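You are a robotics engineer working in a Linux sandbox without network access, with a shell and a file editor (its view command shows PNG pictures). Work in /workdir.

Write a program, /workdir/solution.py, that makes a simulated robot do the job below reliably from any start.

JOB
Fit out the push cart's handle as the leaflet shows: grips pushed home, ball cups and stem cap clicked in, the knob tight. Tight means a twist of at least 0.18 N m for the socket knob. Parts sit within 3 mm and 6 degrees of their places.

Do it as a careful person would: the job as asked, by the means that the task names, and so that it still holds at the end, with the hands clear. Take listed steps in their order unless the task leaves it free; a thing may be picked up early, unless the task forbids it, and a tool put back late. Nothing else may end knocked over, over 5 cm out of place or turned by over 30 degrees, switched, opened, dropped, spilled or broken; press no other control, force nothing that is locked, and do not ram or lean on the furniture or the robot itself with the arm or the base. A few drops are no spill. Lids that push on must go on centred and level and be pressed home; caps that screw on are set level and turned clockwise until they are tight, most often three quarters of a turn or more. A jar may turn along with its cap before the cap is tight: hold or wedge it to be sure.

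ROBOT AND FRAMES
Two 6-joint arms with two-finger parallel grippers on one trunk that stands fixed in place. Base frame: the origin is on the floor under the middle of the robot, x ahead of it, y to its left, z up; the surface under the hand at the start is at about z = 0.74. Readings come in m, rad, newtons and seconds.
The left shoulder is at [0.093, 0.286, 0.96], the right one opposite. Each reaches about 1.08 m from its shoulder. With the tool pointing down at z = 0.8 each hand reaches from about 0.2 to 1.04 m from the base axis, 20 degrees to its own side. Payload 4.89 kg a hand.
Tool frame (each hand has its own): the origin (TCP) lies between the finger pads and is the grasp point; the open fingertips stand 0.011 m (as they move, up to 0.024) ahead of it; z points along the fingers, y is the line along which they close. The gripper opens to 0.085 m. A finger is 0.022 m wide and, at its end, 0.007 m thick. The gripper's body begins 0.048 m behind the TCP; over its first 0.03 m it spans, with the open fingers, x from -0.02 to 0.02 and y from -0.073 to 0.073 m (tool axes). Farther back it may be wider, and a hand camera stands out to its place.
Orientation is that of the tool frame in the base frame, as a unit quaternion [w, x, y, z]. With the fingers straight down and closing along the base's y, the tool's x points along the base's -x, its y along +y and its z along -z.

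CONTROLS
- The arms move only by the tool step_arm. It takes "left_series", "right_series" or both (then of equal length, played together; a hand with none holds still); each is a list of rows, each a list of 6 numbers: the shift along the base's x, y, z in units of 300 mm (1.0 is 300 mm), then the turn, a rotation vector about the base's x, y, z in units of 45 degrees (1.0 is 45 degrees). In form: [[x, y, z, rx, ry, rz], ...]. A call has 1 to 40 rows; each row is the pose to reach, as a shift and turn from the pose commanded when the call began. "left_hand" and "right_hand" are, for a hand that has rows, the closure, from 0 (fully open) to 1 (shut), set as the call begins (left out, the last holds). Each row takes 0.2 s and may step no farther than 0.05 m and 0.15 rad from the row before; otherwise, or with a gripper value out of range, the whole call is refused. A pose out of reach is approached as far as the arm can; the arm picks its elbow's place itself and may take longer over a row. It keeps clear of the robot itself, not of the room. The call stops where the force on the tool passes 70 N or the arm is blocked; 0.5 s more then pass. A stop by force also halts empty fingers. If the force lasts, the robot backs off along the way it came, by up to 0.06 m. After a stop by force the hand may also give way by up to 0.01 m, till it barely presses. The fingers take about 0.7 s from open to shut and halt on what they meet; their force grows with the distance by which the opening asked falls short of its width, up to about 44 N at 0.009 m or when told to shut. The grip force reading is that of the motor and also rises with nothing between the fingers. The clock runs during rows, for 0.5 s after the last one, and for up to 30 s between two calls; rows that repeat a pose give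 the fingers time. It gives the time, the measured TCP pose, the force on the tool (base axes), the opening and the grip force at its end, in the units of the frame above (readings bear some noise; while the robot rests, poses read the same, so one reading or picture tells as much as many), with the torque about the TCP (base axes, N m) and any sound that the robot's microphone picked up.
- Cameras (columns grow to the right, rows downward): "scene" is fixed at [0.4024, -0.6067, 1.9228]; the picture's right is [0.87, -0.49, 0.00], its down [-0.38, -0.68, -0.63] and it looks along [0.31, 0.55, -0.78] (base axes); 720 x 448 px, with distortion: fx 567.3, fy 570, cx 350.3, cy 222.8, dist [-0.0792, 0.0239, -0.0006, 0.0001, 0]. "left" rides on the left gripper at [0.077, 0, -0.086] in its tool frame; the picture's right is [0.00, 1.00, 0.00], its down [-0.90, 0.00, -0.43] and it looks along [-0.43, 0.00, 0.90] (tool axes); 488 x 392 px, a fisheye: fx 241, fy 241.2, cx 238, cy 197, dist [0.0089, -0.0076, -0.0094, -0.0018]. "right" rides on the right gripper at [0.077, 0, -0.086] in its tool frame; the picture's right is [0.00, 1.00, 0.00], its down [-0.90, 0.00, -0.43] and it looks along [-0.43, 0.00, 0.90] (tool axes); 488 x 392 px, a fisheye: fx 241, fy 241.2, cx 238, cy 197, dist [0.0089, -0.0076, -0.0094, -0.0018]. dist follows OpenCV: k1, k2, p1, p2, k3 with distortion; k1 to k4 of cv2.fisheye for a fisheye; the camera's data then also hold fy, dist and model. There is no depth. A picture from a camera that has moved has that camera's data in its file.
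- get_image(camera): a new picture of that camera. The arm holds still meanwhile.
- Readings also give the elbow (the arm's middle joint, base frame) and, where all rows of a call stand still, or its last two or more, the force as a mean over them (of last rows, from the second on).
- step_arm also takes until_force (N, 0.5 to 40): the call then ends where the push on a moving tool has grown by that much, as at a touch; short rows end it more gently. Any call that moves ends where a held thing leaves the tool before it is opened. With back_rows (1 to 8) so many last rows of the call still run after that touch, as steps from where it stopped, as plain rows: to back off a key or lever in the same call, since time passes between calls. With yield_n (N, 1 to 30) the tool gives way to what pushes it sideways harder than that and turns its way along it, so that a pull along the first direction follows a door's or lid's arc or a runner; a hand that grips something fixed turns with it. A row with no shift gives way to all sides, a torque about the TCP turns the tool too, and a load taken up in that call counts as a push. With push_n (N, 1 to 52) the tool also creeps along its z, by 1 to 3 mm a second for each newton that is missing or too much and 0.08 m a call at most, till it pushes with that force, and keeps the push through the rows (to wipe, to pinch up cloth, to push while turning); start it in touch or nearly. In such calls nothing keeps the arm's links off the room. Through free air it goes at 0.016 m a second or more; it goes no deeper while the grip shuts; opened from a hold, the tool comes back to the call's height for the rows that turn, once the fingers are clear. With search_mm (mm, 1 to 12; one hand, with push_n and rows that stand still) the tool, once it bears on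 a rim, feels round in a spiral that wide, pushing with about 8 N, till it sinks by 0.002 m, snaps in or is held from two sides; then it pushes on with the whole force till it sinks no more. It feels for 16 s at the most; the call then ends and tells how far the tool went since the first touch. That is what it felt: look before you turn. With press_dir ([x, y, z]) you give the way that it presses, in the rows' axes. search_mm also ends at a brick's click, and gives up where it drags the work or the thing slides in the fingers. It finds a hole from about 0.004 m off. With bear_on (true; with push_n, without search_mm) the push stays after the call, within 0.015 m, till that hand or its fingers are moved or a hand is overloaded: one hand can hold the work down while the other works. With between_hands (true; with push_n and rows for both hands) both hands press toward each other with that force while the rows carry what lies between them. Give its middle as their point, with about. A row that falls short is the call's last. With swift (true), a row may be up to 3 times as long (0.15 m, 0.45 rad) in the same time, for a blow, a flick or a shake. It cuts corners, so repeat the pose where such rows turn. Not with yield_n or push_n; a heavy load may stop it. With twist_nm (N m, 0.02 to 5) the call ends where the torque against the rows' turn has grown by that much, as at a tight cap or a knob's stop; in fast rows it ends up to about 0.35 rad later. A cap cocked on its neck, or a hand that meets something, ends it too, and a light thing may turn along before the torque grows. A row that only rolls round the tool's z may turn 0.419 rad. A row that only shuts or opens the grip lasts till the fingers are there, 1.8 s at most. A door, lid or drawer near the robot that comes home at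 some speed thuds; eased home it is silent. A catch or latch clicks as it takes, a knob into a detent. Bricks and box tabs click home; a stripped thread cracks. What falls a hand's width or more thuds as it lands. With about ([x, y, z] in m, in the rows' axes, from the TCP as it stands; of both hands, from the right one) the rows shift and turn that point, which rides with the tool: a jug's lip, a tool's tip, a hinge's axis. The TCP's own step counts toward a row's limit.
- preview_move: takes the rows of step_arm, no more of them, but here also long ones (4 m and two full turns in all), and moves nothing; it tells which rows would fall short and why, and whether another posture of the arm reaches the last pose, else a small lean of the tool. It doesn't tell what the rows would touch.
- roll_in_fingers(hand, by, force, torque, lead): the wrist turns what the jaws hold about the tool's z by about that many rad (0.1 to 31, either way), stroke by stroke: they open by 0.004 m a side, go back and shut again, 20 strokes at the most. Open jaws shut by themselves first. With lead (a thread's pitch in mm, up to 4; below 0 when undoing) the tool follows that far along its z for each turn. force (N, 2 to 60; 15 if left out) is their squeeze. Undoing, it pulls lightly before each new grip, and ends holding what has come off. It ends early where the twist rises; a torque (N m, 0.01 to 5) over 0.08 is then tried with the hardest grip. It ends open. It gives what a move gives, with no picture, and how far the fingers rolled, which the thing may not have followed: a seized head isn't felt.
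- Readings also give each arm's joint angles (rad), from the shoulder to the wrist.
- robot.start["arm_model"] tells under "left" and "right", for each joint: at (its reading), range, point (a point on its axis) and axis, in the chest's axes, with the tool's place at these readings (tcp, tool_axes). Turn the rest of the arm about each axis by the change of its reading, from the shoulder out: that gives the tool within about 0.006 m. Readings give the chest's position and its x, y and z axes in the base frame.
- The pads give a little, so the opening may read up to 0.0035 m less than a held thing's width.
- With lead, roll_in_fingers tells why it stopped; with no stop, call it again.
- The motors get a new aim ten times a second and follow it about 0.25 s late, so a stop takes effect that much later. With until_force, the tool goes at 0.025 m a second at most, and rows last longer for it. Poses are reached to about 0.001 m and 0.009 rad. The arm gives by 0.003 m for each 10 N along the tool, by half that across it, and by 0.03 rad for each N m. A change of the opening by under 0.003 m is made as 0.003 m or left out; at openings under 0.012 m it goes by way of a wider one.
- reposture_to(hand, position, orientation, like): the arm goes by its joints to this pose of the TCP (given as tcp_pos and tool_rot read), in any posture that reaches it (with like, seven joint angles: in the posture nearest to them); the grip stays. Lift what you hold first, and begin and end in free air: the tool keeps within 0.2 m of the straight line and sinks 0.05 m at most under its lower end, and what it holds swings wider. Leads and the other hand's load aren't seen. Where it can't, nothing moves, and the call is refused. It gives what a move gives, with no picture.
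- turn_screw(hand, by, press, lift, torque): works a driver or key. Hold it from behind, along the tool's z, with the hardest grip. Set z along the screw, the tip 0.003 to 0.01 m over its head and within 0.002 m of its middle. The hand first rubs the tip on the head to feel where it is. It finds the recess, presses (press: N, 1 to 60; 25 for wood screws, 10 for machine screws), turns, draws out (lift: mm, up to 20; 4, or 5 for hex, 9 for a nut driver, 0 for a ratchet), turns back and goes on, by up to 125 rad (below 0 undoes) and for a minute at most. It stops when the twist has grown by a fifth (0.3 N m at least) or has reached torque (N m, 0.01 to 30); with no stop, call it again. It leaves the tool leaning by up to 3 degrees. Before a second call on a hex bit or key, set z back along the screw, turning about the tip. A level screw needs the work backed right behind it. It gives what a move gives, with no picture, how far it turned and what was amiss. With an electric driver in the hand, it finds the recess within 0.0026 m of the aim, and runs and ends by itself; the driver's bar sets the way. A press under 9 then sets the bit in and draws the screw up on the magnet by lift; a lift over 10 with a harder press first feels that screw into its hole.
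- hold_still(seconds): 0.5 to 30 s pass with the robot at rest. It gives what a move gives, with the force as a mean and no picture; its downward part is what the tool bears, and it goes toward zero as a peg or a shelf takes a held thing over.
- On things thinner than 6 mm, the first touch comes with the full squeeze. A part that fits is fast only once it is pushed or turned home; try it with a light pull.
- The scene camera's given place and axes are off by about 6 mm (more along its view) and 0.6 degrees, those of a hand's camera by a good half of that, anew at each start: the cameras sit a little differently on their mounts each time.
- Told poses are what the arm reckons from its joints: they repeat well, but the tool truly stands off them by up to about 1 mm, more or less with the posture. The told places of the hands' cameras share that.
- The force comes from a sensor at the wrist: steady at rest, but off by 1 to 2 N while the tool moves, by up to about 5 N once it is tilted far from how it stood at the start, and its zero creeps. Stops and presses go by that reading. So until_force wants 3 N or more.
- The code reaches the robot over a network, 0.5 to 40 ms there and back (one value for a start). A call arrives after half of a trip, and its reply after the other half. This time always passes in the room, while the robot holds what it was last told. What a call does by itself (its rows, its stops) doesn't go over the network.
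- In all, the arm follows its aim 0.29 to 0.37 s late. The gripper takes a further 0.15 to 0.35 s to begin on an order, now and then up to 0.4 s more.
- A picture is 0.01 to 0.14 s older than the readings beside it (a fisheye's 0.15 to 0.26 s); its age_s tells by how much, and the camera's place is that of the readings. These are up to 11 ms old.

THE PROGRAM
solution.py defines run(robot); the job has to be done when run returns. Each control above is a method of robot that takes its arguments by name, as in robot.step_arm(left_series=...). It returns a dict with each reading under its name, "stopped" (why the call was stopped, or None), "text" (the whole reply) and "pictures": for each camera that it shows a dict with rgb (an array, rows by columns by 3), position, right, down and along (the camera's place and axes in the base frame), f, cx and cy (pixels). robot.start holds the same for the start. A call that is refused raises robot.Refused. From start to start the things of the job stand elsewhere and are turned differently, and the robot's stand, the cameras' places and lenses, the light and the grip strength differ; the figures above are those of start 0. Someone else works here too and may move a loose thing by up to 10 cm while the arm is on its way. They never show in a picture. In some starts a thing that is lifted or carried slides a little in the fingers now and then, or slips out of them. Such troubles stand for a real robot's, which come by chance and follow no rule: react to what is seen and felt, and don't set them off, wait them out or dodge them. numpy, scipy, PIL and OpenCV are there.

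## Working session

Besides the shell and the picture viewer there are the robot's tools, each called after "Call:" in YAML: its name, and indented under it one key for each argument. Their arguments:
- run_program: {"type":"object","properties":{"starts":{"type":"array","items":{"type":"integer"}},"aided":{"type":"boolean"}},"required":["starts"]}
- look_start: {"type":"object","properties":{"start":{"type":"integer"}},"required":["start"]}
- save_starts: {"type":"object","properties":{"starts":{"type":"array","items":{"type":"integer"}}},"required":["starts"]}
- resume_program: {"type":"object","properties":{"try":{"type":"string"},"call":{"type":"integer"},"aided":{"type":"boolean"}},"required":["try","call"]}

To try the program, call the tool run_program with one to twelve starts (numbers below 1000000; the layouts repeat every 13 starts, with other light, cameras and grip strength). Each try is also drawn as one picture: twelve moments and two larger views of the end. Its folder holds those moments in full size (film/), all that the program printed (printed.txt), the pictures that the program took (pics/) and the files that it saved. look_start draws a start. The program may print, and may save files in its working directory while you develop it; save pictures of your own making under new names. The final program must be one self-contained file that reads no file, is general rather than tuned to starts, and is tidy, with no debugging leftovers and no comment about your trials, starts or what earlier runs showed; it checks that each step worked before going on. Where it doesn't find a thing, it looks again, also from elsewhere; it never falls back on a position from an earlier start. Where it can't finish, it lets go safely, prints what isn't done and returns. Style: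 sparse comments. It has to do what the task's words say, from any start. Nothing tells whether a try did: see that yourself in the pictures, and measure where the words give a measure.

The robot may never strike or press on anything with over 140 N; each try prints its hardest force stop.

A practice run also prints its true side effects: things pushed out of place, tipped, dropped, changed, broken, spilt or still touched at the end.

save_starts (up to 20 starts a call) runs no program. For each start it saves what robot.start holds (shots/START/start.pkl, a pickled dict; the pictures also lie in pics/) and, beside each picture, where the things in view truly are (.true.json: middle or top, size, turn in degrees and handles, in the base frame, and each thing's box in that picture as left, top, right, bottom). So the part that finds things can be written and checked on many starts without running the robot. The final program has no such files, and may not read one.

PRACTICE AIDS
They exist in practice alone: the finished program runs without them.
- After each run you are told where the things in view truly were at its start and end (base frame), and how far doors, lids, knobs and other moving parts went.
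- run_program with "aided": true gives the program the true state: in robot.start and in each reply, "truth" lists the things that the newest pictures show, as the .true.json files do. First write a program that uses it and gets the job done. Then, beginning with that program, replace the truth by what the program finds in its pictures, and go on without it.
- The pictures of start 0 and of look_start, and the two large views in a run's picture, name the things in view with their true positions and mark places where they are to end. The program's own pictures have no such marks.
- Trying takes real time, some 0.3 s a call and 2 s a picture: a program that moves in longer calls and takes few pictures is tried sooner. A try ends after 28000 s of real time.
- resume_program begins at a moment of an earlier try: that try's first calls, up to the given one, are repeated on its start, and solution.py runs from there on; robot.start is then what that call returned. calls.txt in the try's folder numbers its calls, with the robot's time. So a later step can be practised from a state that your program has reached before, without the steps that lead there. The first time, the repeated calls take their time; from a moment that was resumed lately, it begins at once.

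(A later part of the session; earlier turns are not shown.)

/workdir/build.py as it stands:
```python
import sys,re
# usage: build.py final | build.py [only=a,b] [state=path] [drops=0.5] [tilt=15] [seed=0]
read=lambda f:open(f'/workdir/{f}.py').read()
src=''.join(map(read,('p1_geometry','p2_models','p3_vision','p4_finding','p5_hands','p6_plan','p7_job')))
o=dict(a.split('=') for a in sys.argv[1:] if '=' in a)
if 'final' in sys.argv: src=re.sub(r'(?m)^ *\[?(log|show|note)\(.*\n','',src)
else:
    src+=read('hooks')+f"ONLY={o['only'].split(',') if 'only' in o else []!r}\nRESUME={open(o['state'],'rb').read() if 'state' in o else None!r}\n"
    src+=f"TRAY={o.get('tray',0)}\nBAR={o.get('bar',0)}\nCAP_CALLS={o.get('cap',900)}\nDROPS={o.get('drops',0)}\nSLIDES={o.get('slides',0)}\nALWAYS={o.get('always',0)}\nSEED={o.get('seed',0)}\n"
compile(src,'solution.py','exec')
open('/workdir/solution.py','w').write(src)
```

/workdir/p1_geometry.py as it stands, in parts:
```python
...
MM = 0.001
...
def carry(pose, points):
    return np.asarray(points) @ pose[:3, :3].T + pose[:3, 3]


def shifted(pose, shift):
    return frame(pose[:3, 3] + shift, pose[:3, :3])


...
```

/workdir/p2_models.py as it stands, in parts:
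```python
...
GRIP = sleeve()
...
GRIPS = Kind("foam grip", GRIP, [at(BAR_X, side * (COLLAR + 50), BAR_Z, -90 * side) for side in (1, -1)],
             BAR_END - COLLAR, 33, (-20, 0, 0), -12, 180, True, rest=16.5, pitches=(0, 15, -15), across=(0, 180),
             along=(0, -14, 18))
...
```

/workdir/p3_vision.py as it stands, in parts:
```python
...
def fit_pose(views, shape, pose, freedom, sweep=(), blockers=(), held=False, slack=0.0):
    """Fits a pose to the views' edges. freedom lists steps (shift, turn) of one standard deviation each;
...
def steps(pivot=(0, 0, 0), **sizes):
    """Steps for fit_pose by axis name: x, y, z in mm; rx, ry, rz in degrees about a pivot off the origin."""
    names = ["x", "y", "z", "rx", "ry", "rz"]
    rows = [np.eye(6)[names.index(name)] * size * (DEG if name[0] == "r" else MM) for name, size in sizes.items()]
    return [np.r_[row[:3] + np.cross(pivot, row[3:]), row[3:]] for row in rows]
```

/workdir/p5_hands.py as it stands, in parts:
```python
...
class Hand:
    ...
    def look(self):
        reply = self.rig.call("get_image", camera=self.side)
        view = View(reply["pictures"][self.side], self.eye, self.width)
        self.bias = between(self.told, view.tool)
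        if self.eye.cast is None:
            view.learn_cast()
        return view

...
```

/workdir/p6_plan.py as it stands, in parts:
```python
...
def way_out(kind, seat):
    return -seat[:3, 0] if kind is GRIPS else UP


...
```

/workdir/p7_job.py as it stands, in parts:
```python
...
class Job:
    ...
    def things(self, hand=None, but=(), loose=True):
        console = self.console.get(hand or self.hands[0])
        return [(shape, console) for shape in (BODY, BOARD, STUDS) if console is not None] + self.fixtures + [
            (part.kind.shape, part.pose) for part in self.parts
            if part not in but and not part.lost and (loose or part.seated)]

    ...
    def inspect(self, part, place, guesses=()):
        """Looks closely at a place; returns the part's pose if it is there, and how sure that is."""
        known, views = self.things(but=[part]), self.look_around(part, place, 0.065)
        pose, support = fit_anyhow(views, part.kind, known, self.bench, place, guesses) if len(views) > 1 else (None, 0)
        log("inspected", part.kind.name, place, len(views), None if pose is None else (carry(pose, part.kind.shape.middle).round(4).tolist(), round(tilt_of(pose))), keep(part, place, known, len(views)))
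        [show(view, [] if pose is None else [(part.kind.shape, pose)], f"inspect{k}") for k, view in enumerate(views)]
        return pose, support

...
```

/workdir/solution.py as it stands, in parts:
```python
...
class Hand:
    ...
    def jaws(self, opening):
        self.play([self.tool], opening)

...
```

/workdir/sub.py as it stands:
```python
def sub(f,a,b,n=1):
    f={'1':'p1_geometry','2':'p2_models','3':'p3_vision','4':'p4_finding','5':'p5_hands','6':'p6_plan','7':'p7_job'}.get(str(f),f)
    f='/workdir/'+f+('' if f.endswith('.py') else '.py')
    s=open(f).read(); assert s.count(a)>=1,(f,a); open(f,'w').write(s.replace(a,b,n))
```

```bash
cd /workdir && python3 - <<'E'
from sub import sub
sub(7,'''        view, way = hand.look(), way_out(GRIPS, goal)
        freedom = [np.r_[way * MM, 0, 0, 0]] + steps(x=0.4, z=0.3, rx=0.3, rz=0.3)
        pose, support = fit_pose([view], GRIP, goal, freedom, (40, 2), self.things(hand, [part]))
''','''        view, way, others = hand.look(), way_out(GRIPS, goal), self.things(hand, [part])
        freedom = [np.r_[way * MM, 0, 0, 0]] + steps(x=0.4, z=0.3, rx=0.3, rz=0.3)
        guesses = [shifted(goal, way * out * MM) for out in range(0, 100, 12)]
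        fits = [fit_pose([view], GRIP, guess, freedom, (8, 2), others) for guess in guesses]
        pose, support = max(fits, key=lambda fit: fit[1])
''')
sub(7,'''        if support < 0.5:
            guesses = [shifted(goal, way * out * MM) for out in range(0, 100, 15)]
            pose, _ = self.inspect(part, carry(guesses[2], GRIP.middle), guesses)
''','''        if support < 0.75:
            pose, _ = self.inspect(part, carry(guesses[2], GRIP.middle), guesses)
''')
E
grep -n "def fit_anyhow" -A32 p4_finding.py; python3 build.py only=grip bar=1 cap=190
```

```text
200:def fit_anyhow(views, kind, known, bench, place, guesses=()):
201-    """The pose of a part that stands or lies near a place, or None; and the share of its outline that was found."""
202-    shape, best = kind.shape, (25, None, 0)
203-    rough = spot_standing(views, kind, known, place[:2] - 0.04, place[:2] + 0.04)
204-    standing = [refine(views, kind, pose, known)[0] for pose, _ in rough[:2]]
205-    for index, pose in enumerate(standing * 2 + list(guesses) + tumbled(views, kind, known, bench, place)):
206-        free = dict(z=1, rx=3, ry=3, rz=3) if index >= len(standing) else {}
207-        blockers = known + [(SUNK, frame([*pose[:2, 3], BENCH]))] * bool(kind in PEGS and tilt_of(pose) < 25)
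208-        for sweep in ((3,) * min(2 + len(free), 5), (1.5, 1.5), (1.5, 1.5)):
209-            freedom = steps(pose[:3, :3] @ shape.middle, x=1, y=1, **free)
210-            pose, support = fit_pose(views, shape, pose, freedom, sweep, blockers, slack=1.0)
211-        coloured = max(view.filling(shape, pose, blockers)[1] for view in views)
212-        length = sum(len(Outline(view, shape, pose, blockers).pixels) for view in views)
213-        merit = (support - 0.4) * length * min(coloured + 0.3, 1) * (1 if free else 1.1)
214-        gap = gaps(carry(pose, shape.skin(2 * MM)), known).min()
215-        log("  anyhow", carry(pose, shape.middle), round(tilt_of(pose)), round(support, 2), round(coloured, 2), length, round(merit), round(gap * 1e3))
216-        shadow = shape.colour == "dark" and gap < -5 * MM and tilt_of(pose) > 30 and kind is not GRIPS
217-        if support > 0.55 and coloured > 0.3 and gap < 5 * MM and not shadow and merit > best[0]:
218-            best = (merit, pose, support)
219-    return None if best[1] is None else at_rest(views, kind, best[1], known), best[2]
220-
221-
222-def refit_held(view, kind, held, blockers):
223-    """A part's pose in the tool, which is kept close to held unless it has clearly slid; and how sure that is."""
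224-    shape = sleeve(view.opening / (kind.width * MM)) if kind is GRIPS else kind.shape
225-    hold, twist = np.array(kind.hold) * MM, {"rz": 0.3} if kind.period else {}
226-
227-    def fitted(doubt, lean, *sweeps, rx=0.2, **sizes):
228-        pose = pivoted(held, [0, lean * DEG, 0], hold)
229-        for sweep in sweeps:
230-            freedom = steps(pose[:3, :3] @ hold, **sizes, rx=rx, **twist)
231-            pose, support = fit_pose([view], shape, pose, freedom, sweep, blockers, held=True)
232-        return pose, support - doubt
```

Call:
run_program:
  starts: [47,38,44,67,105,104,29,56]
  aided: true

```text
start 47: the program ran to its end; ended at 217 s after 98 calls; force stops 0; side effects: none; picture: runs/032_start47/film.png
truly, at the start (base frame, m): foam grip middle [0.797, 0.275, 0.756], turned -74.0 degrees; foam grip middle [0.681, 0.034, 0.756], turned -69.0 degrees; golf ball middle [0.911, 0.479, 0.77], turned -87.0 degrees; golf ball middle [0.915, 0.421, 0.77], turned -87.0 degrees; golf ball middle [0.918, 0.363, 0.77], turned -87.0 degrees; golf tee middle [0.928, -0.199, 0.772], turned -82.0 degrees; golf tee middle [0.933, -0.234, 0.772], turned -82.0 degrees; score pencil middle [0.937, -0.269, 0.789], turned -82.0 degrees; club brush middle [0.915, -0.121, 0.793], turned -82.0 degrees; console lid middle [0.781, 0.416, 0.752], turned -92.0 degrees; drink holder middle [0.673, 0.413, 0.768], turned -97.0 degrees; umbrella socket middle [0.821, -0.229, 0.758], turned -66.0 degrees; umbrella tube middle [0.694, -0.245, 0.795], turned -75.0 degrees; stem cap middle [0.689, 0.193, 0.747], turned -64.0 degrees; ball cup middle [0.807, 0.507, 0.751], turned -98.0 degrees; ball cup middle [0.848, 0.444, 0.751], turned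 -95.0 degrees
truly, at the end (base frame, m): foam grip middle [0.753, 0.196, 0.791], turned -90.0 degrees; foam grip middle [0.753, -0.016, 0.791], turned 90.0 degrees; golf ball middle [0.911, 0.479, 0.77], turned -87.0 degrees; golf ball middle [0.915, 0.421, 0.77], turned -87.0 degrees; golf ball middle [0.918, 0.363, 0.77], turned -87.0 degrees; score pencil middle [0.937, -0.269, 0.789], turned -82.0 degrees; club brush middle [0.915, -0.121, 0.793], turned -82.0 degrees; console lid middle [0.781, 0.416, 0.752], turned -92.0 degrees; drink holder middle [0.673, 0.413, 0.768], turned -97.0 degrees; umbrella socket middle [0.821, -0.229, 0.758], turned -66.0 degrees; umbrella tube middle [0.694, -0.245, 0.795], turned -75.0 degrees; stem cap middle [0.689, 0.193, 0.747], turned -64.0 degrees; ball cup middle [0.807, 0.507, 0.751], turned -98.0 degrees; ball cup middle [0.848, 0.444, 0.751], turned -95.0 degrees; ball cup middle [0.869, 0.258, 0.751], turned -73.0 degrees; socket knob middle [0.798, -0.054, 0.751], turned -88.0 degrees
The handle is fitted out.

start 38: the program ran to its end; ended at 235 s after 108 calls; force stops 0; side effects: none; picture: runs/032_start38/film.png
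truly, at the start (base frame, m): foam grip middle [0.679, 0.166, 0.756], turned -111.0 degrees; foam grip middle [0.705, 0.0, 0.756], turned -80.0 degrees; golf ball middle [0.95, 0.485, 0.77], turned -94.0 degrees; golf ball middle [0.946, 0.427, 0.77], turned -94.0 degrees; golf ball middle [0.942, 0.369, 0.77], turned -94.0 degrees; golf tee middle [0.915, -0.084, 0.772], turned -81.0 degrees; golf tee middle [0.921, -0.119, 0.772], turned -81.0 degrees; score pencil middle [0.93, -0.19, 0.789], turned -81.0 degrees; club brush middle [0.907, -0.042, 0.793], turned -81.0 degrees; console lid middle [0.717, 0.46, 0.752], turned -90.0 degrees; drink holder middle [0.749, 0.322, 0.768], turned -86.0 degrees; umbrella socket middle [0.834, -0.244, 0.758], turned -99.0 degrees; umbrella tube middle [0.734, -0.269, 0.795], turned -121.0 degrees; stem cap middle [0.673, 0.325, 0.747], turned -77.0 degrees; ball cup middle [0.8, 0.543, 0.751], turned -57.0 degrees; ball cup middle [0.86, 0.474, 0.751], turned -69.0 degrees
truly, at the end (base frame, m): foam grip middle [0.753, 0.196, 0.791], turned 90.0 degrees; foam grip middle [0.753, -0.016, 0.791], turned -90.0 degrees; golf ball middle [0.95, 0.485, 0.77], turned -94.0 degrees; golf ball middle [0.946, 0.427, 0.77], turned -94.0 degrees; golf ball middle [0.942, 0.369, 0.77], turned -94.0 degrees; golf tee middle [0.915, -0.084, 0.772], turned -81.0 degrees; golf tee middle [0.921, -0.119, 0.772], turned -81.0 degrees; score pencil middle [0.93, -0.19, 0.789], turned -81.0 degrees; club brush middle [0.907, -0.042, 0.793], turned -81.0 degrees; console lid middle [0.717, 0.46, 0.752], turned -90.0 degrees; drink holder middle [0.853, 0.373, 0.768], turned -92.0 degrees; umbrella socket middle [0.834, -0.244, 0.758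], turned -99.0 degrees; umbrella tube middle [0.734, -0.269, 0.795], turned -121.0 degrees; stem cap middle [0.673, 0.325, 0.747], turned -77.0 degrees; ball cup middle [0.8, 0.543, 0.751], turned -57.0 degrees; ball cup middle [0.86, 0.474, 0.751], turned -69.0 degrees
The handle is fitted out.

start 44: the program ran to its end; ended at 186 s after 87 calls; force stops 0; side effects: none; picture: runs/032_start44/film.png
truly, at the start (base frame, m): foam grip middle [0.79, 0.268, 0.756], turned -81.0 degrees; foam grip middle [0.663, 0.036, 0.756], turned -119.0 degrees; golf ball middle [0.915, 0.417, 0.77], turned -90.0 degrees; golf ball middle [0.915, 0.359, 0.77], turned -90.0 degrees; golf ball middle [0.915, 0.301, 0.77], turned -90.0 degrees; golf tee middle [0.988, -0.104, 0.772], turned -118.0 degrees; golf tee middle [0.971, -0.136, 0.772], turned -118.0 degrees; golf tee middle [0.954, -0.167, 0.772], turned -118.0 degrees; score pencil middle [0.936, -0.198, 0.789], turned -118.0 degrees; club brush middle [1.007, -0.066, 0.793], turned -118.0 degrees; console lid middle [0.773, 0.442, 0.752], turned -99.0 degrees; drink holder middle [0.677, 0.441, 0.768], turned -104.0 degrees; umbrella socket middle [0.848, -0.191, 0.758], turned -73.0 degrees; umbrella tube middle [0.7, -0.279, 0.795], turned -84.0 degrees; stem cap middle [0.705, 0.303, 0.747], turned -123.0 degrees; ball cup middle [0.87, 0.492, 0.751], turned -61.0 degrees
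truly, at the end (base frame, m): foam grip middle [0.753, 0.196, 0.791], turned -90.0 degrees; foam grip middle [0.753, -0.016, 0.791], turned -90.0 degrees; golf ball middle [0.915, 0.417, 0.77], turned -90.0 degrees; golf ball middle [0.915, 0.359, 0.77], turned -90.0 degrees; golf ball middle [0.915, 0.301, 0.77], turned -90.0 degrees; golf tee middle [0.988, -0.104, 0.772], turned -118.0 degrees; golf tee middle [0.971, -0.136, 0.772], turned -118.0 degrees; golf tee middle [0.954, -0.167, 0.772], turned -118.0 degrees; score pencil middle [0.936, -0.198, 0.789], turned -118.0 degrees; club brush middle [1.007, -0.066, 0.793], turned -118.0 degrees; console lid middle [0.773, 0.442, 0.752], turned -99.0 degrees; drink holder middle [0.677, 0.441, 0.768], turned -104.0 degrees; umbrella socket middle [0.848, -0.191, 0.758], turned -73.0 degrees; umbrella tube middle [0.7, -0.279, 0.795], turned -84.0 degrees; stem cap middle [0.705, 0.303, 0.747], turned -123.0 degrees; ball cup middle [0.87, 0.492, 0.751], turned -61.0 degrees
The handle is fitted out.

start 67: the program ran to its end; ended at 174 s after 81 calls; force stops 0; side effects: none; picture: runs/032_start67/film.png
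truly, at the start (base frame, m): foam grip middle [0.659, 0.149, 0.756], turned -90.0 degrees; foam grip middle [0.701, -0.045, 0.756], turned -68.0 degrees; golf ball middle [1.005, 0.506, 0.77], turned -124.0 degrees; golf ball middle [0.972, 0.459, 0.77], turned -124.0 degrees; golf ball middle [0.939, 0.411, 0.77], turned -124.0 degrees; golf tee middle [0.913, -0.153, 0.772], turned -87.0 degrees; golf tee middle [0.915, -0.189, 0.772], turned -87.0 degrees; golf tee middle [0.916, -0.225, 0.772], turned -87.0 degrees; score pencil middle [0.917, -0.261, 0.789], turned -87.0 degrees; club brush middle [0.909, -0.111, 0.793], turned -87.0 degrees; console lid middle [0.709, 0.476, 0.752], turned -74.0 degrees; drink holder middle [0.756, 0.323, 0.768], turned -65.0 degrees; umbrella socket middle [0.824, -0.211, 0.758], turned -75.0 degrees; umbrella tube middle [0.734, -0.228, 0.795], turned -70.0 degrees; stem cap middle [0.718, 0.22, 0.747], turned -65.0 degrees; ball cup middle [0.803, 0.51, 0.751], turned -120.0 degrees
truly, at the end (base frame, m): foam grip middle [0.753, 0.196, 0.791], turned 90.0 degrees; foam grip middle [0.753, -0.016, 0.791], turned 90.0 degrees; golf ball middle [1.005, 0.506, 0.77], turned -124.0 degrees; golf ball middle [0.972, 0.459, 0.77], turned -124.0 degrees; golf ball middle [0.939, 0.411, 0.77], turned -124.0 degrees; golf tee middle [0.913, -0.153, 0.772], turned -87.0 degrees; golf tee middle [0.915, -0.189, 0.772], turned -87.0 degrees; golf tee middle [0.916, -0.225, 0.772], turned -87.0 degrees; score pencil middle [0.917, -0.261, 0.789], turned -87.0 degrees; club brush middle [0.909, -0.111, 0.793], turned -87.0 degrees; console lid middle [0.709, 0.476, 0.752], turned -74.0 degrees; drink holder middle [0.853,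 0.358, 0.768], turned -93.0 degrees; umbrella socket middle [0.824, -0.211, 0.758], turned -75.0 degrees; umbrella tube middle [0.734, -0.228, 0.795], turned -70.0 degrees; stem cap middle [0.718, 0.22, 0.747], turned -65.0 degrees; ball cup middle [0.803, 0.51, 0.751], turned -120.0 degrees
The handle is fitted out.

start 105: the program ran to its end; ended at 194 s after 89 calls; force stops 0; side effects: none; picture: runs/032_start105/film.png
truly, at the start (base frame, m): foam grip middle [0.685, 0.16, 0.756], turned -99.0 degrees; foam grip middle [0.664, -0.038, 0.756], turned -60.0 degrees; golf ball middle [0.92, 0.521, 0.77], turned -89.0 degrees; golf ball middle [0.921, 0.463, 0.77], turned -89.0 degrees; golf ball middle [0.922, 0.405, 0.77], turned -89.0 degrees; golf tee middle [0.984, -0.223, 0.772], turned -114.0 degrees; golf tee middle [0.969, -0.256, 0.772], turned -114.0 degrees; golf tee middle [0.954, -0.289, 0.772], turned -114.0 degrees; score pencil middle [0.939, -0.321, 0.789], turned -114.0 degrees; club brush middle [1.0, -0.184, 0.793], turned -114.0 degrees; console lid middle [0.772, 0.395, 0.752], turned -89.0 degrees; drink holder middle [0.657, 0.427, 0.768], turned -89.0 degrees; umbrella socket middle [0.86, -0.166, 0.758], turned -111.0 degrees; umbrella tube middle [0.774, -0.138, 0.795], turned -87.0 degrees; stem cap middle [0.657, 0.261, 0.747], turned -83.0 degrees; ball cup middle [0.77, 0.492, 0.751], turned -54.0 degrees
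truly, at the end (base frame, m): foam grip middle [0.753, 0.196, 0.791], turned 90.0 degrees; foam grip middle [0.753, -0.018, 0.791], turned 90.0 degrees; golf ball middle [0.92, 0.521, 0.77], turned -89.0 degrees; golf ball middle [0.921, 0.463, 0.77], turned -89.0 degrees; golf ball middle [0.922, 0.405, 0.77], turned -89.0 degrees; golf tee middle [0.984, -0.223, 0.772], turned -114.0 degrees; golf tee middle [0.954, -0.289, 0.772], turned -114.0 degrees; score pencil middle [0.939, -0.321, 0.789], turned -114.0 degrees; club brush middle [1.0, -0.184, 0.793], turned -114.0 degrees; console lid middle [0.772, 0.395, 0.752], turned -89.0 degrees; drink holder middle [0.657, 0.427, 0.768], turned -89.0 degrees; umbrella socket middle [0.86, -0.166, 0.758], turned -111.0 degrees; umbrella tube middle [0.657, -0.151, 0.795], turned -87.0 degrees; stem cap middle [0.657, 0.261, 0.747], turned -83.0 degrees; ball cup middle [0.77, 0.492, 0.751], turned -54.0 degrees; ball cup middle [0.842, 0.43, 0.751], turned -85.0 degrees
The handle is fitted out.

start 104: the program ran to its end; ended at 164 s after 73 calls; force stops 0; side effects: none; picture: runs/032_start104/film.png
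truly, at the start (base frame, m): foam grip middle [0.72, 0.267, 0.756], turned -89.0 degrees; foam grip middle [0.665, 0.103, 0.756], turned -57.0 degrees; golf ball middle [0.942, 0.435, 0.77], turned -86.0 degrees; golf ball middle [0.946, 0.377, 0.77], turned -86.0 degrees; golf ball middle [0.95, 0.319, 0.77], turned -86.0 degrees; golf tee middle [0.938, -0.14, 0.772], turned -65.0 degrees; golf tee middle [0.954, -0.172, 0.772], turned -65.0 degrees; golf tee middle [0.969, -0.205, 0.772], turned -65.0 degrees; score pencil middle [0.982, -0.237, 0.789], turned -65.0 degrees; club brush middle [0.919, -0.102, 0.793], turned -65.0 degrees; console lid middle [0.772, 0.462, 0.752], turned -93.0 degrees; drink holder middle [0.67, 0.393, 0.768], turned -78.0 degrees; umbrella socket middle [0.838, -0.156, 0.758], turned -116.0 degrees; umbrella tube middle [0.746, -0.277, 0.795], turned -98.0 degrees; stem cap middle [0.658, 0.238, 0.747], turned -56.0 degrees; ball cup middle [0.908, 0.513, 0.751], turned -106.0 degrees
truly, at the end (base frame, m): foam grip middle [0.753, 0.197, 0.791], turned -90.0 degrees; foam grip middle [0.753, -0.016, 0.791], turned 90.0 degrees; golf ball middle [0.942, 0.435, 0.77], turned -86.0 degrees; golf ball middle [0.946, 0.377, 0.77], turned -86.0 degrees; golf ball middle [0.95, 0.319, 0.77], turned -86.0 degrees; console lid middle [0.772, 0.462, 0.752], turned -93.0 degrees; drink holder middle [0.67, 0.393, 0.768], turned -78.0 degrees; umbrella socket middle [0.838, -0.156, 0.758], turned -116.0 degrees; umbrella tube middle [0.746, -0.277, 0.795], turned -98.0 degrees; stem cap middle [0.658, 0.238, 0.747], turned -56.0 degrees; ball cup middle [0.908, 0.513, 0.751], turned -106.0 degrees; ball cup middle [0.844, 0.469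, 0.751], turned -81.0 degrees; ball cup middle [0.843, 0.274, 0.751], turned -83.0 degrees; socket knob middle [0.65, -0.038, 0.751], turned -52.0 degrees; clamp knob middle [0.765, 0.648, 0.751], turned -90.0 degrees; filler rod middle [0.685, 0.75, 0.756], turned -90.0 degrees
The handle is fitted out.

start 29: the program ran to its end; ended at 203 s after 92 calls; force stops 0; side effects: none; picture: runs/032_start29/film.png
truly, at the start (base frame, m): foam grip middle [0.669, 0.115, 0.756], turned -87.0 degrees; foam grip middle [0.646, -0.015, 0.756], turned -102.0 degrees; golf ball middle [0.99, 0.457, 0.77], turned -63.0 degrees; golf ball middle [1.016, 0.405, 0.77], turned -63.0 degrees; golf ball middle [1.043, 0.354, 0.77], turned -63.0 degrees; golf tee middle [0.919, -0.135, 0.772], turned -96.0 degrees; golf tee middle [0.916, -0.17, 0.772], turned -96.0 degrees; golf tee middle [0.912, -0.206, 0.772], turned -96.0 degrees; score pencil middle [0.907, -0.241, 0.789], turned -96.0 degrees; club brush middle [0.922, -0.092, 0.793], turned -96.0 degrees; console lid middle [0.778, 0.43, 0.752], turned -89.0 degrees; drink holder middle [0.671, 0.421, 0.768], turned -105.0 degrees; umbrella socket middle [0.75, -0.198, 0.758], turned -109.0 degrees; umbrella tube middle [0.637, -0.245, 0.795], turned -93.0 degrees; stem cap middle [0.667, 0.202, 0.747], turned -99.0 degrees; ball cup middle [0.854, 0.522, 0.751], turned -105.0 degrees
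truly, at the end (base frame, m): foam grip middle [0.753, 0.196, 0.791], turned 90.0 degrees; foam grip middle [0.753, -0.016, 0.791], turned -90.0 degrees; golf ball middle [0.99, 0.457, 0.77], turned -63.0 degrees; golf ball middle [1.016, 0.405, 0.77], turned -63.0 degrees; golf ball middle [1.043, 0.354, 0.77], turned -63.0 degrees; score pencil middle [0.907, -0.241, 0.789], turned -96.0 degrees; club brush middle [0.922, -0.092, 0.793], turned -96.0 degrees; console lid middle [0.778, 0.43, 0.752], turned -89.0 degrees; drink holder middle [0.671, 0.421, 0.768], turned -105.0 degrees; umbrella socket middle [0.75, -0.198, 0.758], turned -109.0 degrees; umbrella tube middle [0.637, -0.245, 0.795], turned -93.0 degrees; stem cap middle [0.667, 0.202, 0.747], turned -99.0 degrees; ball cup middle [0.854, 0.522, 0.751], turned -105.0 degrees; ball cup middle [0.855, 0.459, 0.751], turned -98.0 degrees; ball cup middle [0.894, 0.32, 0.751], turned -117.0 degrees; socket knob middle [0.783, -0.075, 0.751], turned -122.0 degrees
The handle is fitted out.

start 56: the program ran to its end; ended at 201 s after 94 calls; force stops 0; side effects: none; picture: runs/032_start56/film.png
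truly, at the start (base frame, m): foam grip middle [0.69, 0.152, 0.756], turned -102.0 degrees; foam grip middle [0.678, 0.016, 0.756], turned -70.0 degrees; golf ball middle [0.964, 0.406, 0.77], turned -93.0 degrees; golf ball middle [0.961, 0.348, 0.77], turned -93.0 degrees; golf ball middle [0.957, 0.29, 0.77], turned -93.0 degrees; golf tee middle [0.93, -0.172, 0.772], turned -104.0 degrees; golf tee middle [0.921, -0.207, 0.772], turned -104.0 degrees; golf tee middle [0.913, -0.242, 0.772], turned -104.0 degrees; score pencil middle [0.903, -0.276, 0.789], turned -104.0 degrees; club brush middle [0.938, -0.13, 0.793], turned -104.0 degrees; console lid middle [0.775, 0.419, 0.752], turned -92.0 degrees; drink holder middle [0.68, 0.426, 0.768], turned -92.0 degrees; umbrella socket middle [0.805, -0.16, 0.758], turned -80.0 degrees; umbrella tube middle [0.75, -0.261, 0.795], turned -61.0 degrees; stem cap middle [0.735, 0.309, 0.747], turned -73.0 degrees; ball cup middle [0.759, 0.532, 0.751], turned -92.0 degrees
truly, at the end (base frame, m): foam grip middle [0.753, -0.016, 0.791], turned -90.0 degrees; foam grip middle [0.753, 0.196, 0.791], turned -90.0 degrees; golf ball middle [0.964, 0.406, 0.77], turned -93.0 degrees; golf ball middle [0.961, 0.348, 0.77], turned -93.0 degrees; golf ball middle [0.957, 0.29, 0.77], turned -93.0 degrees; golf tee middle [0.93, -0.172, 0.772], turned -104.0 degrees; golf tee middle [0.921, -0.207, 0.772], turned -104.0 degrees; golf tee middle [0.913, -0.242, 0.772], turned -104.0 degrees; score pencil middle [0.903, -0.276, 0.789], turned -104.0 degrees; club brush middle [0.938, -0.13, 0.793], turned -104.0 degrees; console lid middle [0.775, 0.419, 0.752], turned -92.0 degrees; drink holder middle [0.68, 0.426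, 0.768], turned -92.0 degrees; umbrella socket middle [0.805, -0.16, 0.758], turned -80.0 degrees; umbrella tube middle [0.75, -0.261, 0.795], turned -61.0 degrees; stem cap middle [0.735, 0.309, 0.747], turned -73.0 degrees; ball cup middle [0.759, 0.532, 0.751], turned -92.0 degrees
The handle is fitted out.
```

```bash
cd /workdir && grep -n "gap\|pushed" runs/032_start*/log.txt | sed 's/runs.032_//' ; tail -32 runs/032_start105/log.txt | cut -c1-220; grep -n "def play" -A75 p5_hands.py
```

```text
start104/log.txt:61:   > pushed -22.83
start104/log.txt:65:   > gap 0.2 1.0 [0.753, 0.197, 0.791]
start104/log.txt:101:   > pushed -20.89
start104/log.txt:105:   > gap 0.3 0.89 [0.753, -0.016, 0.791]
start105/log.txt:64:   > pushed -20.02
start105/log.txt:68:   > gap -1.1 0.97 [0.753, 0.196, 0.791]
start105/log.txt:123:   > pushed -22.3
start105/log.txt:127:   > gap 1.9 0.88 [0.753, -0.018, 0.791]
start29/log.txt:64:   > pushed -23.19
start29/log.txt:68:   > gap 6.3 1.0 [0.753, 0.203, 0.791]
start29/log.txt:75:   > pushed -2.76
start29/log.txt:79:   > gap -0.9 0.99 [0.753, 0.196, 0.791]
start29/log.txt:114:   > pushed -19.87
start29/log.txt:118:   > gap 10.6 0.95 [0.753, -0.026, 0.791]
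start29/log.txt:125:   > pushed -0.03
start29/log.txt:129:   > gap 2.0 0.81 [0.753, -0.016, 0.791]
start38/log.txt:83:   > pushed -22.17
start38/log.txt:87:   > gap 11.2 0.97 [0.753, 0.207, 0.791]
start38/log.txt:94:   > pushed -0.77
start38/log.txt:98:   > gap -0.3 0.91 [0.753, 0.196, 0.791]
start38/log.txt:152:   > pushed -6.49
start38/log.txt:156:   > gap 0.3 0.89 [0.753, -0.016, 0.791]
start44/log.txt:62:   > pushed -19.87
start44/log.txt:66:   > gap 32.4 1.0 [0.753, 0.228, 0.791]
start44/log.txt:73:   > pushed -0.31
start44/log.txt:77:   > gap -0.1 0.94 [0.753, 0.196, 0.791]
start44/log.txt:111:   > pushed -22.19
start44/log.txt:115:   > gap 16.7 1.0 [0.753, -0.033, 0.791]
start44/log.txt:122:   > pushed -0.64
start44/log.txt:126:   > gap 1.5 0.82 [0.753, -0.016, 0.791]
start47/log.txt:61:   > pushed -19.05
start47/log.txt:65:   > gap 45.0 1.0 [0.753, 0.241, 0.791]
start47/log.txt:72:   > pushed -0.34
start47/log.txt:76:   > gap 0.0 0.91 [0.753, 0.196, 0.791]
start47/log.txt:112:   > pushed -19.67
start47/log.txt:116:   > gap 40.3 0.97 [0.753, -0.056, 0.791]
start47/log.txt:123:   > pushed -1.37
start47/log.txt:127:   > gap 2.6 0.79 [0.753, -0.016, 0.791]
start47/log.txt:134:   > pushed -0.88
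start47/log.txt:138:   > gap 2.8 0.82 [0.753, -0.016, 0.791]
start56/log.txt:65:   > pushed -4.26
start56/log.txt:69:   > gap -0.4 0.9 [0.753, 0.196, 0.791]
start56/log.txt:121:   > pushed -20.63
start56/log.txt:125:   > gap 32.7 1.0 [0.753, -0.049, 0.791]
start56/log.txt:132:   > pushed -1.64
start56/log.txt:136:   > gap 1.6 0.81 [0.753, -0.016, 0.791]
start67/log.txt:72:   > pushed -0.18
start67/log.txt:76:   > gap -1.1 0.99 [0.753, 0.196, 0.791]
start67/log.txt:113:   > pushed 0.34
start67/log.txt:117:   > gap 0.4 0.9 [0.753, -0.016, 0.791]
70 r 6  t 161.4 [0.753, -0.1504, 0.8028] F [0.2, -0.2, 0.4] M [0.04, 0.01, 0.02] w 0.0285 11.3
71 look right
   > held [ 0.02  0.5   0.03 -0.03  0.32  1.23] 0.76
   > TRUE slide [-0.0, 1.0, 0.0] tilt 1 pitch 0
   > console [0. 0. 0. 0. 0. 0.] 0.0
72 r 4 {until_force: 5} t 163.3 [0.7539, -0.1401, 0.8019] F [-0.1, -0.3, 0.2] M [0.04, -0.04, 0.01] w 0.0285 10.8
73 r 1  t 164.2 [0.754, -0.1403, 0.8027] F [0.3, -0.2, -0.1] M [0.03, 0.03, 0.0] w 0.0285 11.2
74 r 1  t 165.0 [0.753, -0.1406, 0.8029] F [0.4, 0.0, 0.2] M [0.0, 0.01, 0.0] w 0.0285 11.3
75 r 5 {until_force: 8} t 166.2 [0.7538, -0.1372, 0.8028] F [0.5, -0.7, -0.3] M [0.11, 0.04, -0.01] w 0.0323 28.5
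   | stopped in row 3 (right hand): touch
   > first touch True 101.79 [ -0.29 101.76  -0.56   3.39  -5.42   1.84]
76 r 2 {push_n: 10, search_mm: 4} t 174.7 [0.7529, -0.0571, 0.8028] F [0.2, -0.2, -0.1] M [0.03, 0.01, -0.01] w 0.0326 36.7
   | the right tool went since the first touch: [-0.0007, 0.0788, -0.0001]
77 r 5 {until_force: 4} t 176.3 [0.7532, -0.0477, 0.8028] F [0.2, -2.3, 1.7] M [0.12, 0.1, 0.0] w 0.0326 36.7
78 r 3  t 177.6 [0.7534, -0.0728, 0.8029] F [0.5, -0.3, -0.3] M [0.04, 0.08, 0.0] w 0.0326 36.8
79 r 1 {right_hand: 0.51} t 178.9 [0.7534, -0.0727, 0.8028] F [0.6, -0.3, -0.4] M [0.05, 0.07, -0.01] w 0.0416 0.1
80 r 3  t 180.1 [0.7529, -0.0477, 0.8021] F [0.1, -0.8, -0.5] M [0.1, -0.01, -0.02] w 0.0416 0.0
81 r 1 {right_hand: 1.0} t 181.8 [0.7529, -0.0478, 0.802] F [0.1, -0.7, -0.1] M [0.11, -0.01, -0.01] w 0.0326 42.4
   > DROPPED on the bar 25
   > searched 12.26 [ 0.61 12.36  0.24 -7.93 -5.44  1.85]
82 r 1 {right_hand: 1.0} t 182.7 [0.7529, -0.0478, 0.802] F [0.5, -0.6, -0.2] M [0.08, 0.05, -0.02] w 0.0326 42.8
83 r 8 {until_force: 32} t 184.9 [0.7527, -0.0173, 0.8025] F [0.0, -0.6, 0.1] M [0.09, 0.0, 0.0] w 0.0326 42.9
84 r 2  t 186.0 [0.7526, -0.0132, 0.8032] F [0.6, -0.7, -0.3] M [0.05, 0.0, -0.02] w 0.0326 42.8
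   > pushed -22.3
85 r 1 {right_hand: 0.54} t 187.3 [0.7523, -0.013, 0.8034] F [-1.8, 0.2, 0.6] M [0.09, 0.06, 0.03] w 0.0397 0.1
86 r 6  t 189.1 [0.753, -0.0136, 0.8482] F [0.0, -0.3, -0.6] M [0.06, -0.02, 0.0] w 0.0397 0.0
87 look right
   > gap 1.9 0.88 [0.753, -0.018, 0.791]
   > TRUE [0.753, -0.018, 0.791] 90.0 1
88 l 1  t 190.5 [0.6201, 0.461, 1.0002] F [-0.2, -0.2, 0.2] M [0.03, -0.03, 0.0] w 0.039 0.0
89 r 14  t 194.3 [0.619, -0.3805, 0.9995] F [0.5, 0.1, -0.4] M [0.0, 0.05, 0.01] w 0.0397 0.1
END 89
99:    def play(self, poses, opening=None, start=None, **options):
100-        """Runs through the poses, a row each; returns why the arm was stopped, if it was.
101-        Rows count from the last aim; where the tool is held away from that, give it as start."""
102-        start = self.tool if start is None else start
103-        while poses:
104-            count = min([40, len(poses)] + [k for k, pose in enumerate(poses) if norm(between(start, pose)[3:]) > 2.6])
105-            stopped = self.rig.call("step_arm", **self.order(poses[:count], opening, start), **options)["stopped"]
106-            if stopped and "left the tool" in stopped:
107-                raise Trouble("the part left the fingers")
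108-            if stopped:
109-                return stopped
110-            start, poses = poses[count - 1], poses[count:]
111-        return None
112-
113-    def move(self, *goals, opening=None, stride=0.04, rest=0):
114-        """Goes through free air by way of the goals."""
115-        poses, last = [], self.tool
116-        for goal in goals:
117-            if norm(between(last, goal)) > 1e-5:
118-                poses += poses[-1:] + self.line(last, goal, stride)
119-            last = goal
120-        self.follow((poses or [last]) + [last] * rest, opening)
121-
122-    def follow(self, poses, opening=None):
123-        stopped = self.play(poses, opening)
124-        miss = between(self.tool, poses[-1])
125-        if stopped or norm(miss[:3]) > 0.015 or norm(miss[3:]) > 0.1:
126-            raise Trouble(f"the {self.side} arm did not arrive: {stopped or 'it fell short'}")
127-
128-    def settle(self, goal):
129-        """Takes out what is left of the error after a move."""
130-        for _ in range(2):
131-            if norm(between(self.tool, goal)[:3]) > 0.5 * MM:
132-                self.move(goal)
133-
134-    def feel(self, goal, force, stride=5 * MM):
135-        """Goes to the goal, or until it touches; returns whether it did touch."""
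136-        return bool(self.play(self.line(self.tool, goal, stride) + [goal], until_force=force))
137-
138-    def push(self, way, force, far=0.0):
139-        """Pushes until the force is met, at most far and as much as the arm gives; returns whether it was met."""
140-        return self.feel(shifted(self.tool, way * (far + (force + 4) * GIVE)), force, 3 * MM)
141-
142-    def search(self, way, radius_mm):
143-        self.play([self.tool] * 2, push_n=10, press_dir=way.tolist(), search_mm=radius_mm)
144-        self.push(way, 4, 5 * MM)
145-
146-    def jaws(self, opening):
147-        self.play([self.tool], opening)
148-
149-    def grips(self, kind):
150-        """Whether the opening is that of a part; foam gives, and a fallen part may be held where it is slimmer."""
151-        least = {GRIPS: 20, TEES: 2, BRUSHES: 9, TUBES: 27, CAPS: 11, CUPS: 19, KNOBS: 19}.get(kind, kind.width - 2.8)
152-        return least < self.width / MM < kind.width + 2.8
153-
154-
155-class Rig:
156-    def __init__(self, robot):
157-        self.robot, self.reply = robot, robot.start
158-        self.hands = [Hand(self, "left"), Hand(self, "right")]
159-        self.snaps = 0
160-
161-    def call(self, name, **arguments):
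162-        try:
163-            self.reply = {**self.reply, **getattr(self.robot, name)(**arguments)}
164-        except self.robot.Refused as refusal:
165-            raise Trouble(f"{name} was refused: {refusal}") from refusal
166-        self.snaps += any(line.startswith("heard") and "snap" in line for line in self.reply["text"].splitlines())
167-        return self.reply
168-
169-    def move_both(self, goals):
170-        lines = [hand.line(hand.tool, goal, 0.04) for hand, goal in zip(self.hands, goals)]
171-        count = max(map(len, lines)) + 2
172-        lines = [[hand.tool] + line + line[-1:] * (count - len(line)) for hand, line in zip(self.hands, lines)]
173-        for k in range(0, count, 20):
174-            orders = [hand.order(line[k + 1:k + 21], OPEN, line[k]) for hand, line in zip(self.hands, lines)]
```

```bash
cd /workdir && python3 - <<'E'
from sub import sub
sub(7,'''        for _ in range(5):
            with suppress(Trouble):
                hand.jaws(0)
''','''        for _ in range(5):
            stopped = False
            with suppress(Trouble):
                hand.jaws(0)
''')
sub(7,'''            if gap < (4 if before - gap < 0.7 * MM else 2.2) * MM:
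''','''            if stopped and gap < 2.2 * MM or before - 0.7 * MM < gap < 4 * MM:
''')
E
python3 build.py final; wc -l solution.py; awk 'length>120' solution.py; python3 unused.py; grep -n -E "log\(|show\(|note\(|_true|pickle|open\(" solution.py; python3 -m py_compile solution.py && echo ok; grep -n "def gap_left" -A40 solution.py; mkdir -p old/v033 && cp p?_*.py hooks.py old/v033/ && cp solution.py old/final_033.py
```

```text
2128 solution.py
unused def run
376:        level = np.log(cv2.GaussianBlur(self.rgb.astype(np.float32), (0, 0), 0.7) + 6)
ok
1919:    def gap_left(self, hand, part, goal):
1920-        """Looks how far a grip that has been let go is from its collar."""
1921-        view, way, others = hand.look(), way_out(GRIPS, goal), self.things(hand, [part])
1922-        freedom = [np.r_[way * MM, 0, 0, 0]] + steps(x=0.4, z=0.3, rx=0.3, rz=0.3)
1923-        guesses = [shifted(goal, way * out * MM) for out in range(0, 100, 12)]
1924-        fits = [fit_pose([view], GRIP, guess, freedom, (8, 2), others) for guess in guesses]
1925-        pose, support = max(fits, key=lambda fit: fit[1])
1926-        if support < 0.75:
1927-            pose, _ = self.inspect(part, carry(guesses[2], GRIP.middle), guesses)
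1928-        if pose is None or norm(np.cross(between(goal, pose)[:3], way)) > 5 * MM:
1929-            part.lost = True
1930-            raise Trouble("the foam grip is not on the bar")
1931-        return between(goal, pose)[:3] @ way
1932-
1933-    def push_home(self, hand, goal):
1934-        """Pushes a grip up to its collar, with a fresh hold as long as a gap shows and shrinks."""
1935-        part, way, held, gap = hand.part, way_out(GRIPS, goal), hand.held, np.inf
1936-        for _ in range(5):
1937-            stopped = False
1938-            with suppress(Trouble):
1939-                hand.jaws(0)
1940-                beyond = shifted(hand.tool, -way * (self.short(hand, goal) + 18) * MM)
1941-                stopped = hand.feel(beyond, 32)
1942-                # The arm eases off after a stop and takes the grip along, so it bears on again while the jaws open.
1943-                hand.play([shifted(hand.tool, -way * 4 * MM)] * 2, start=None if stopped else beyond)
1944-            self.let_go(hand)
1945-            before, gap = gap, self.gap_left(hand, part, goal)
1946-            if stopped and gap < 2.2 * MM or before - 0.7 * MM < gap < 4 * MM:
1947-                return
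1948-            part.pose = shifted(goal, gap * way)
1949-            self.travel(hand, *raised(part.pose @ inv(held), 45), (GRIPS.width + 12) * MM)
1950-            hand.move(part.pose @ inv(held), stride=0.01, rest=2)
1951-            hand.part = part
1952-        self.let_go(hand)
1953-        raise DeadEnd("a foam grip does not go home")
1954-
1955-    def click_in(self, hand, goal):
1956-        """Presses a cup or the cap till it snaps: first in the jaws, then with the fingertips on its top."""
1957-        kind = hand.part.kind
1958-        hand.push(-UP, 28, 8 * MM)
1959-        self.let_go(hand)
```

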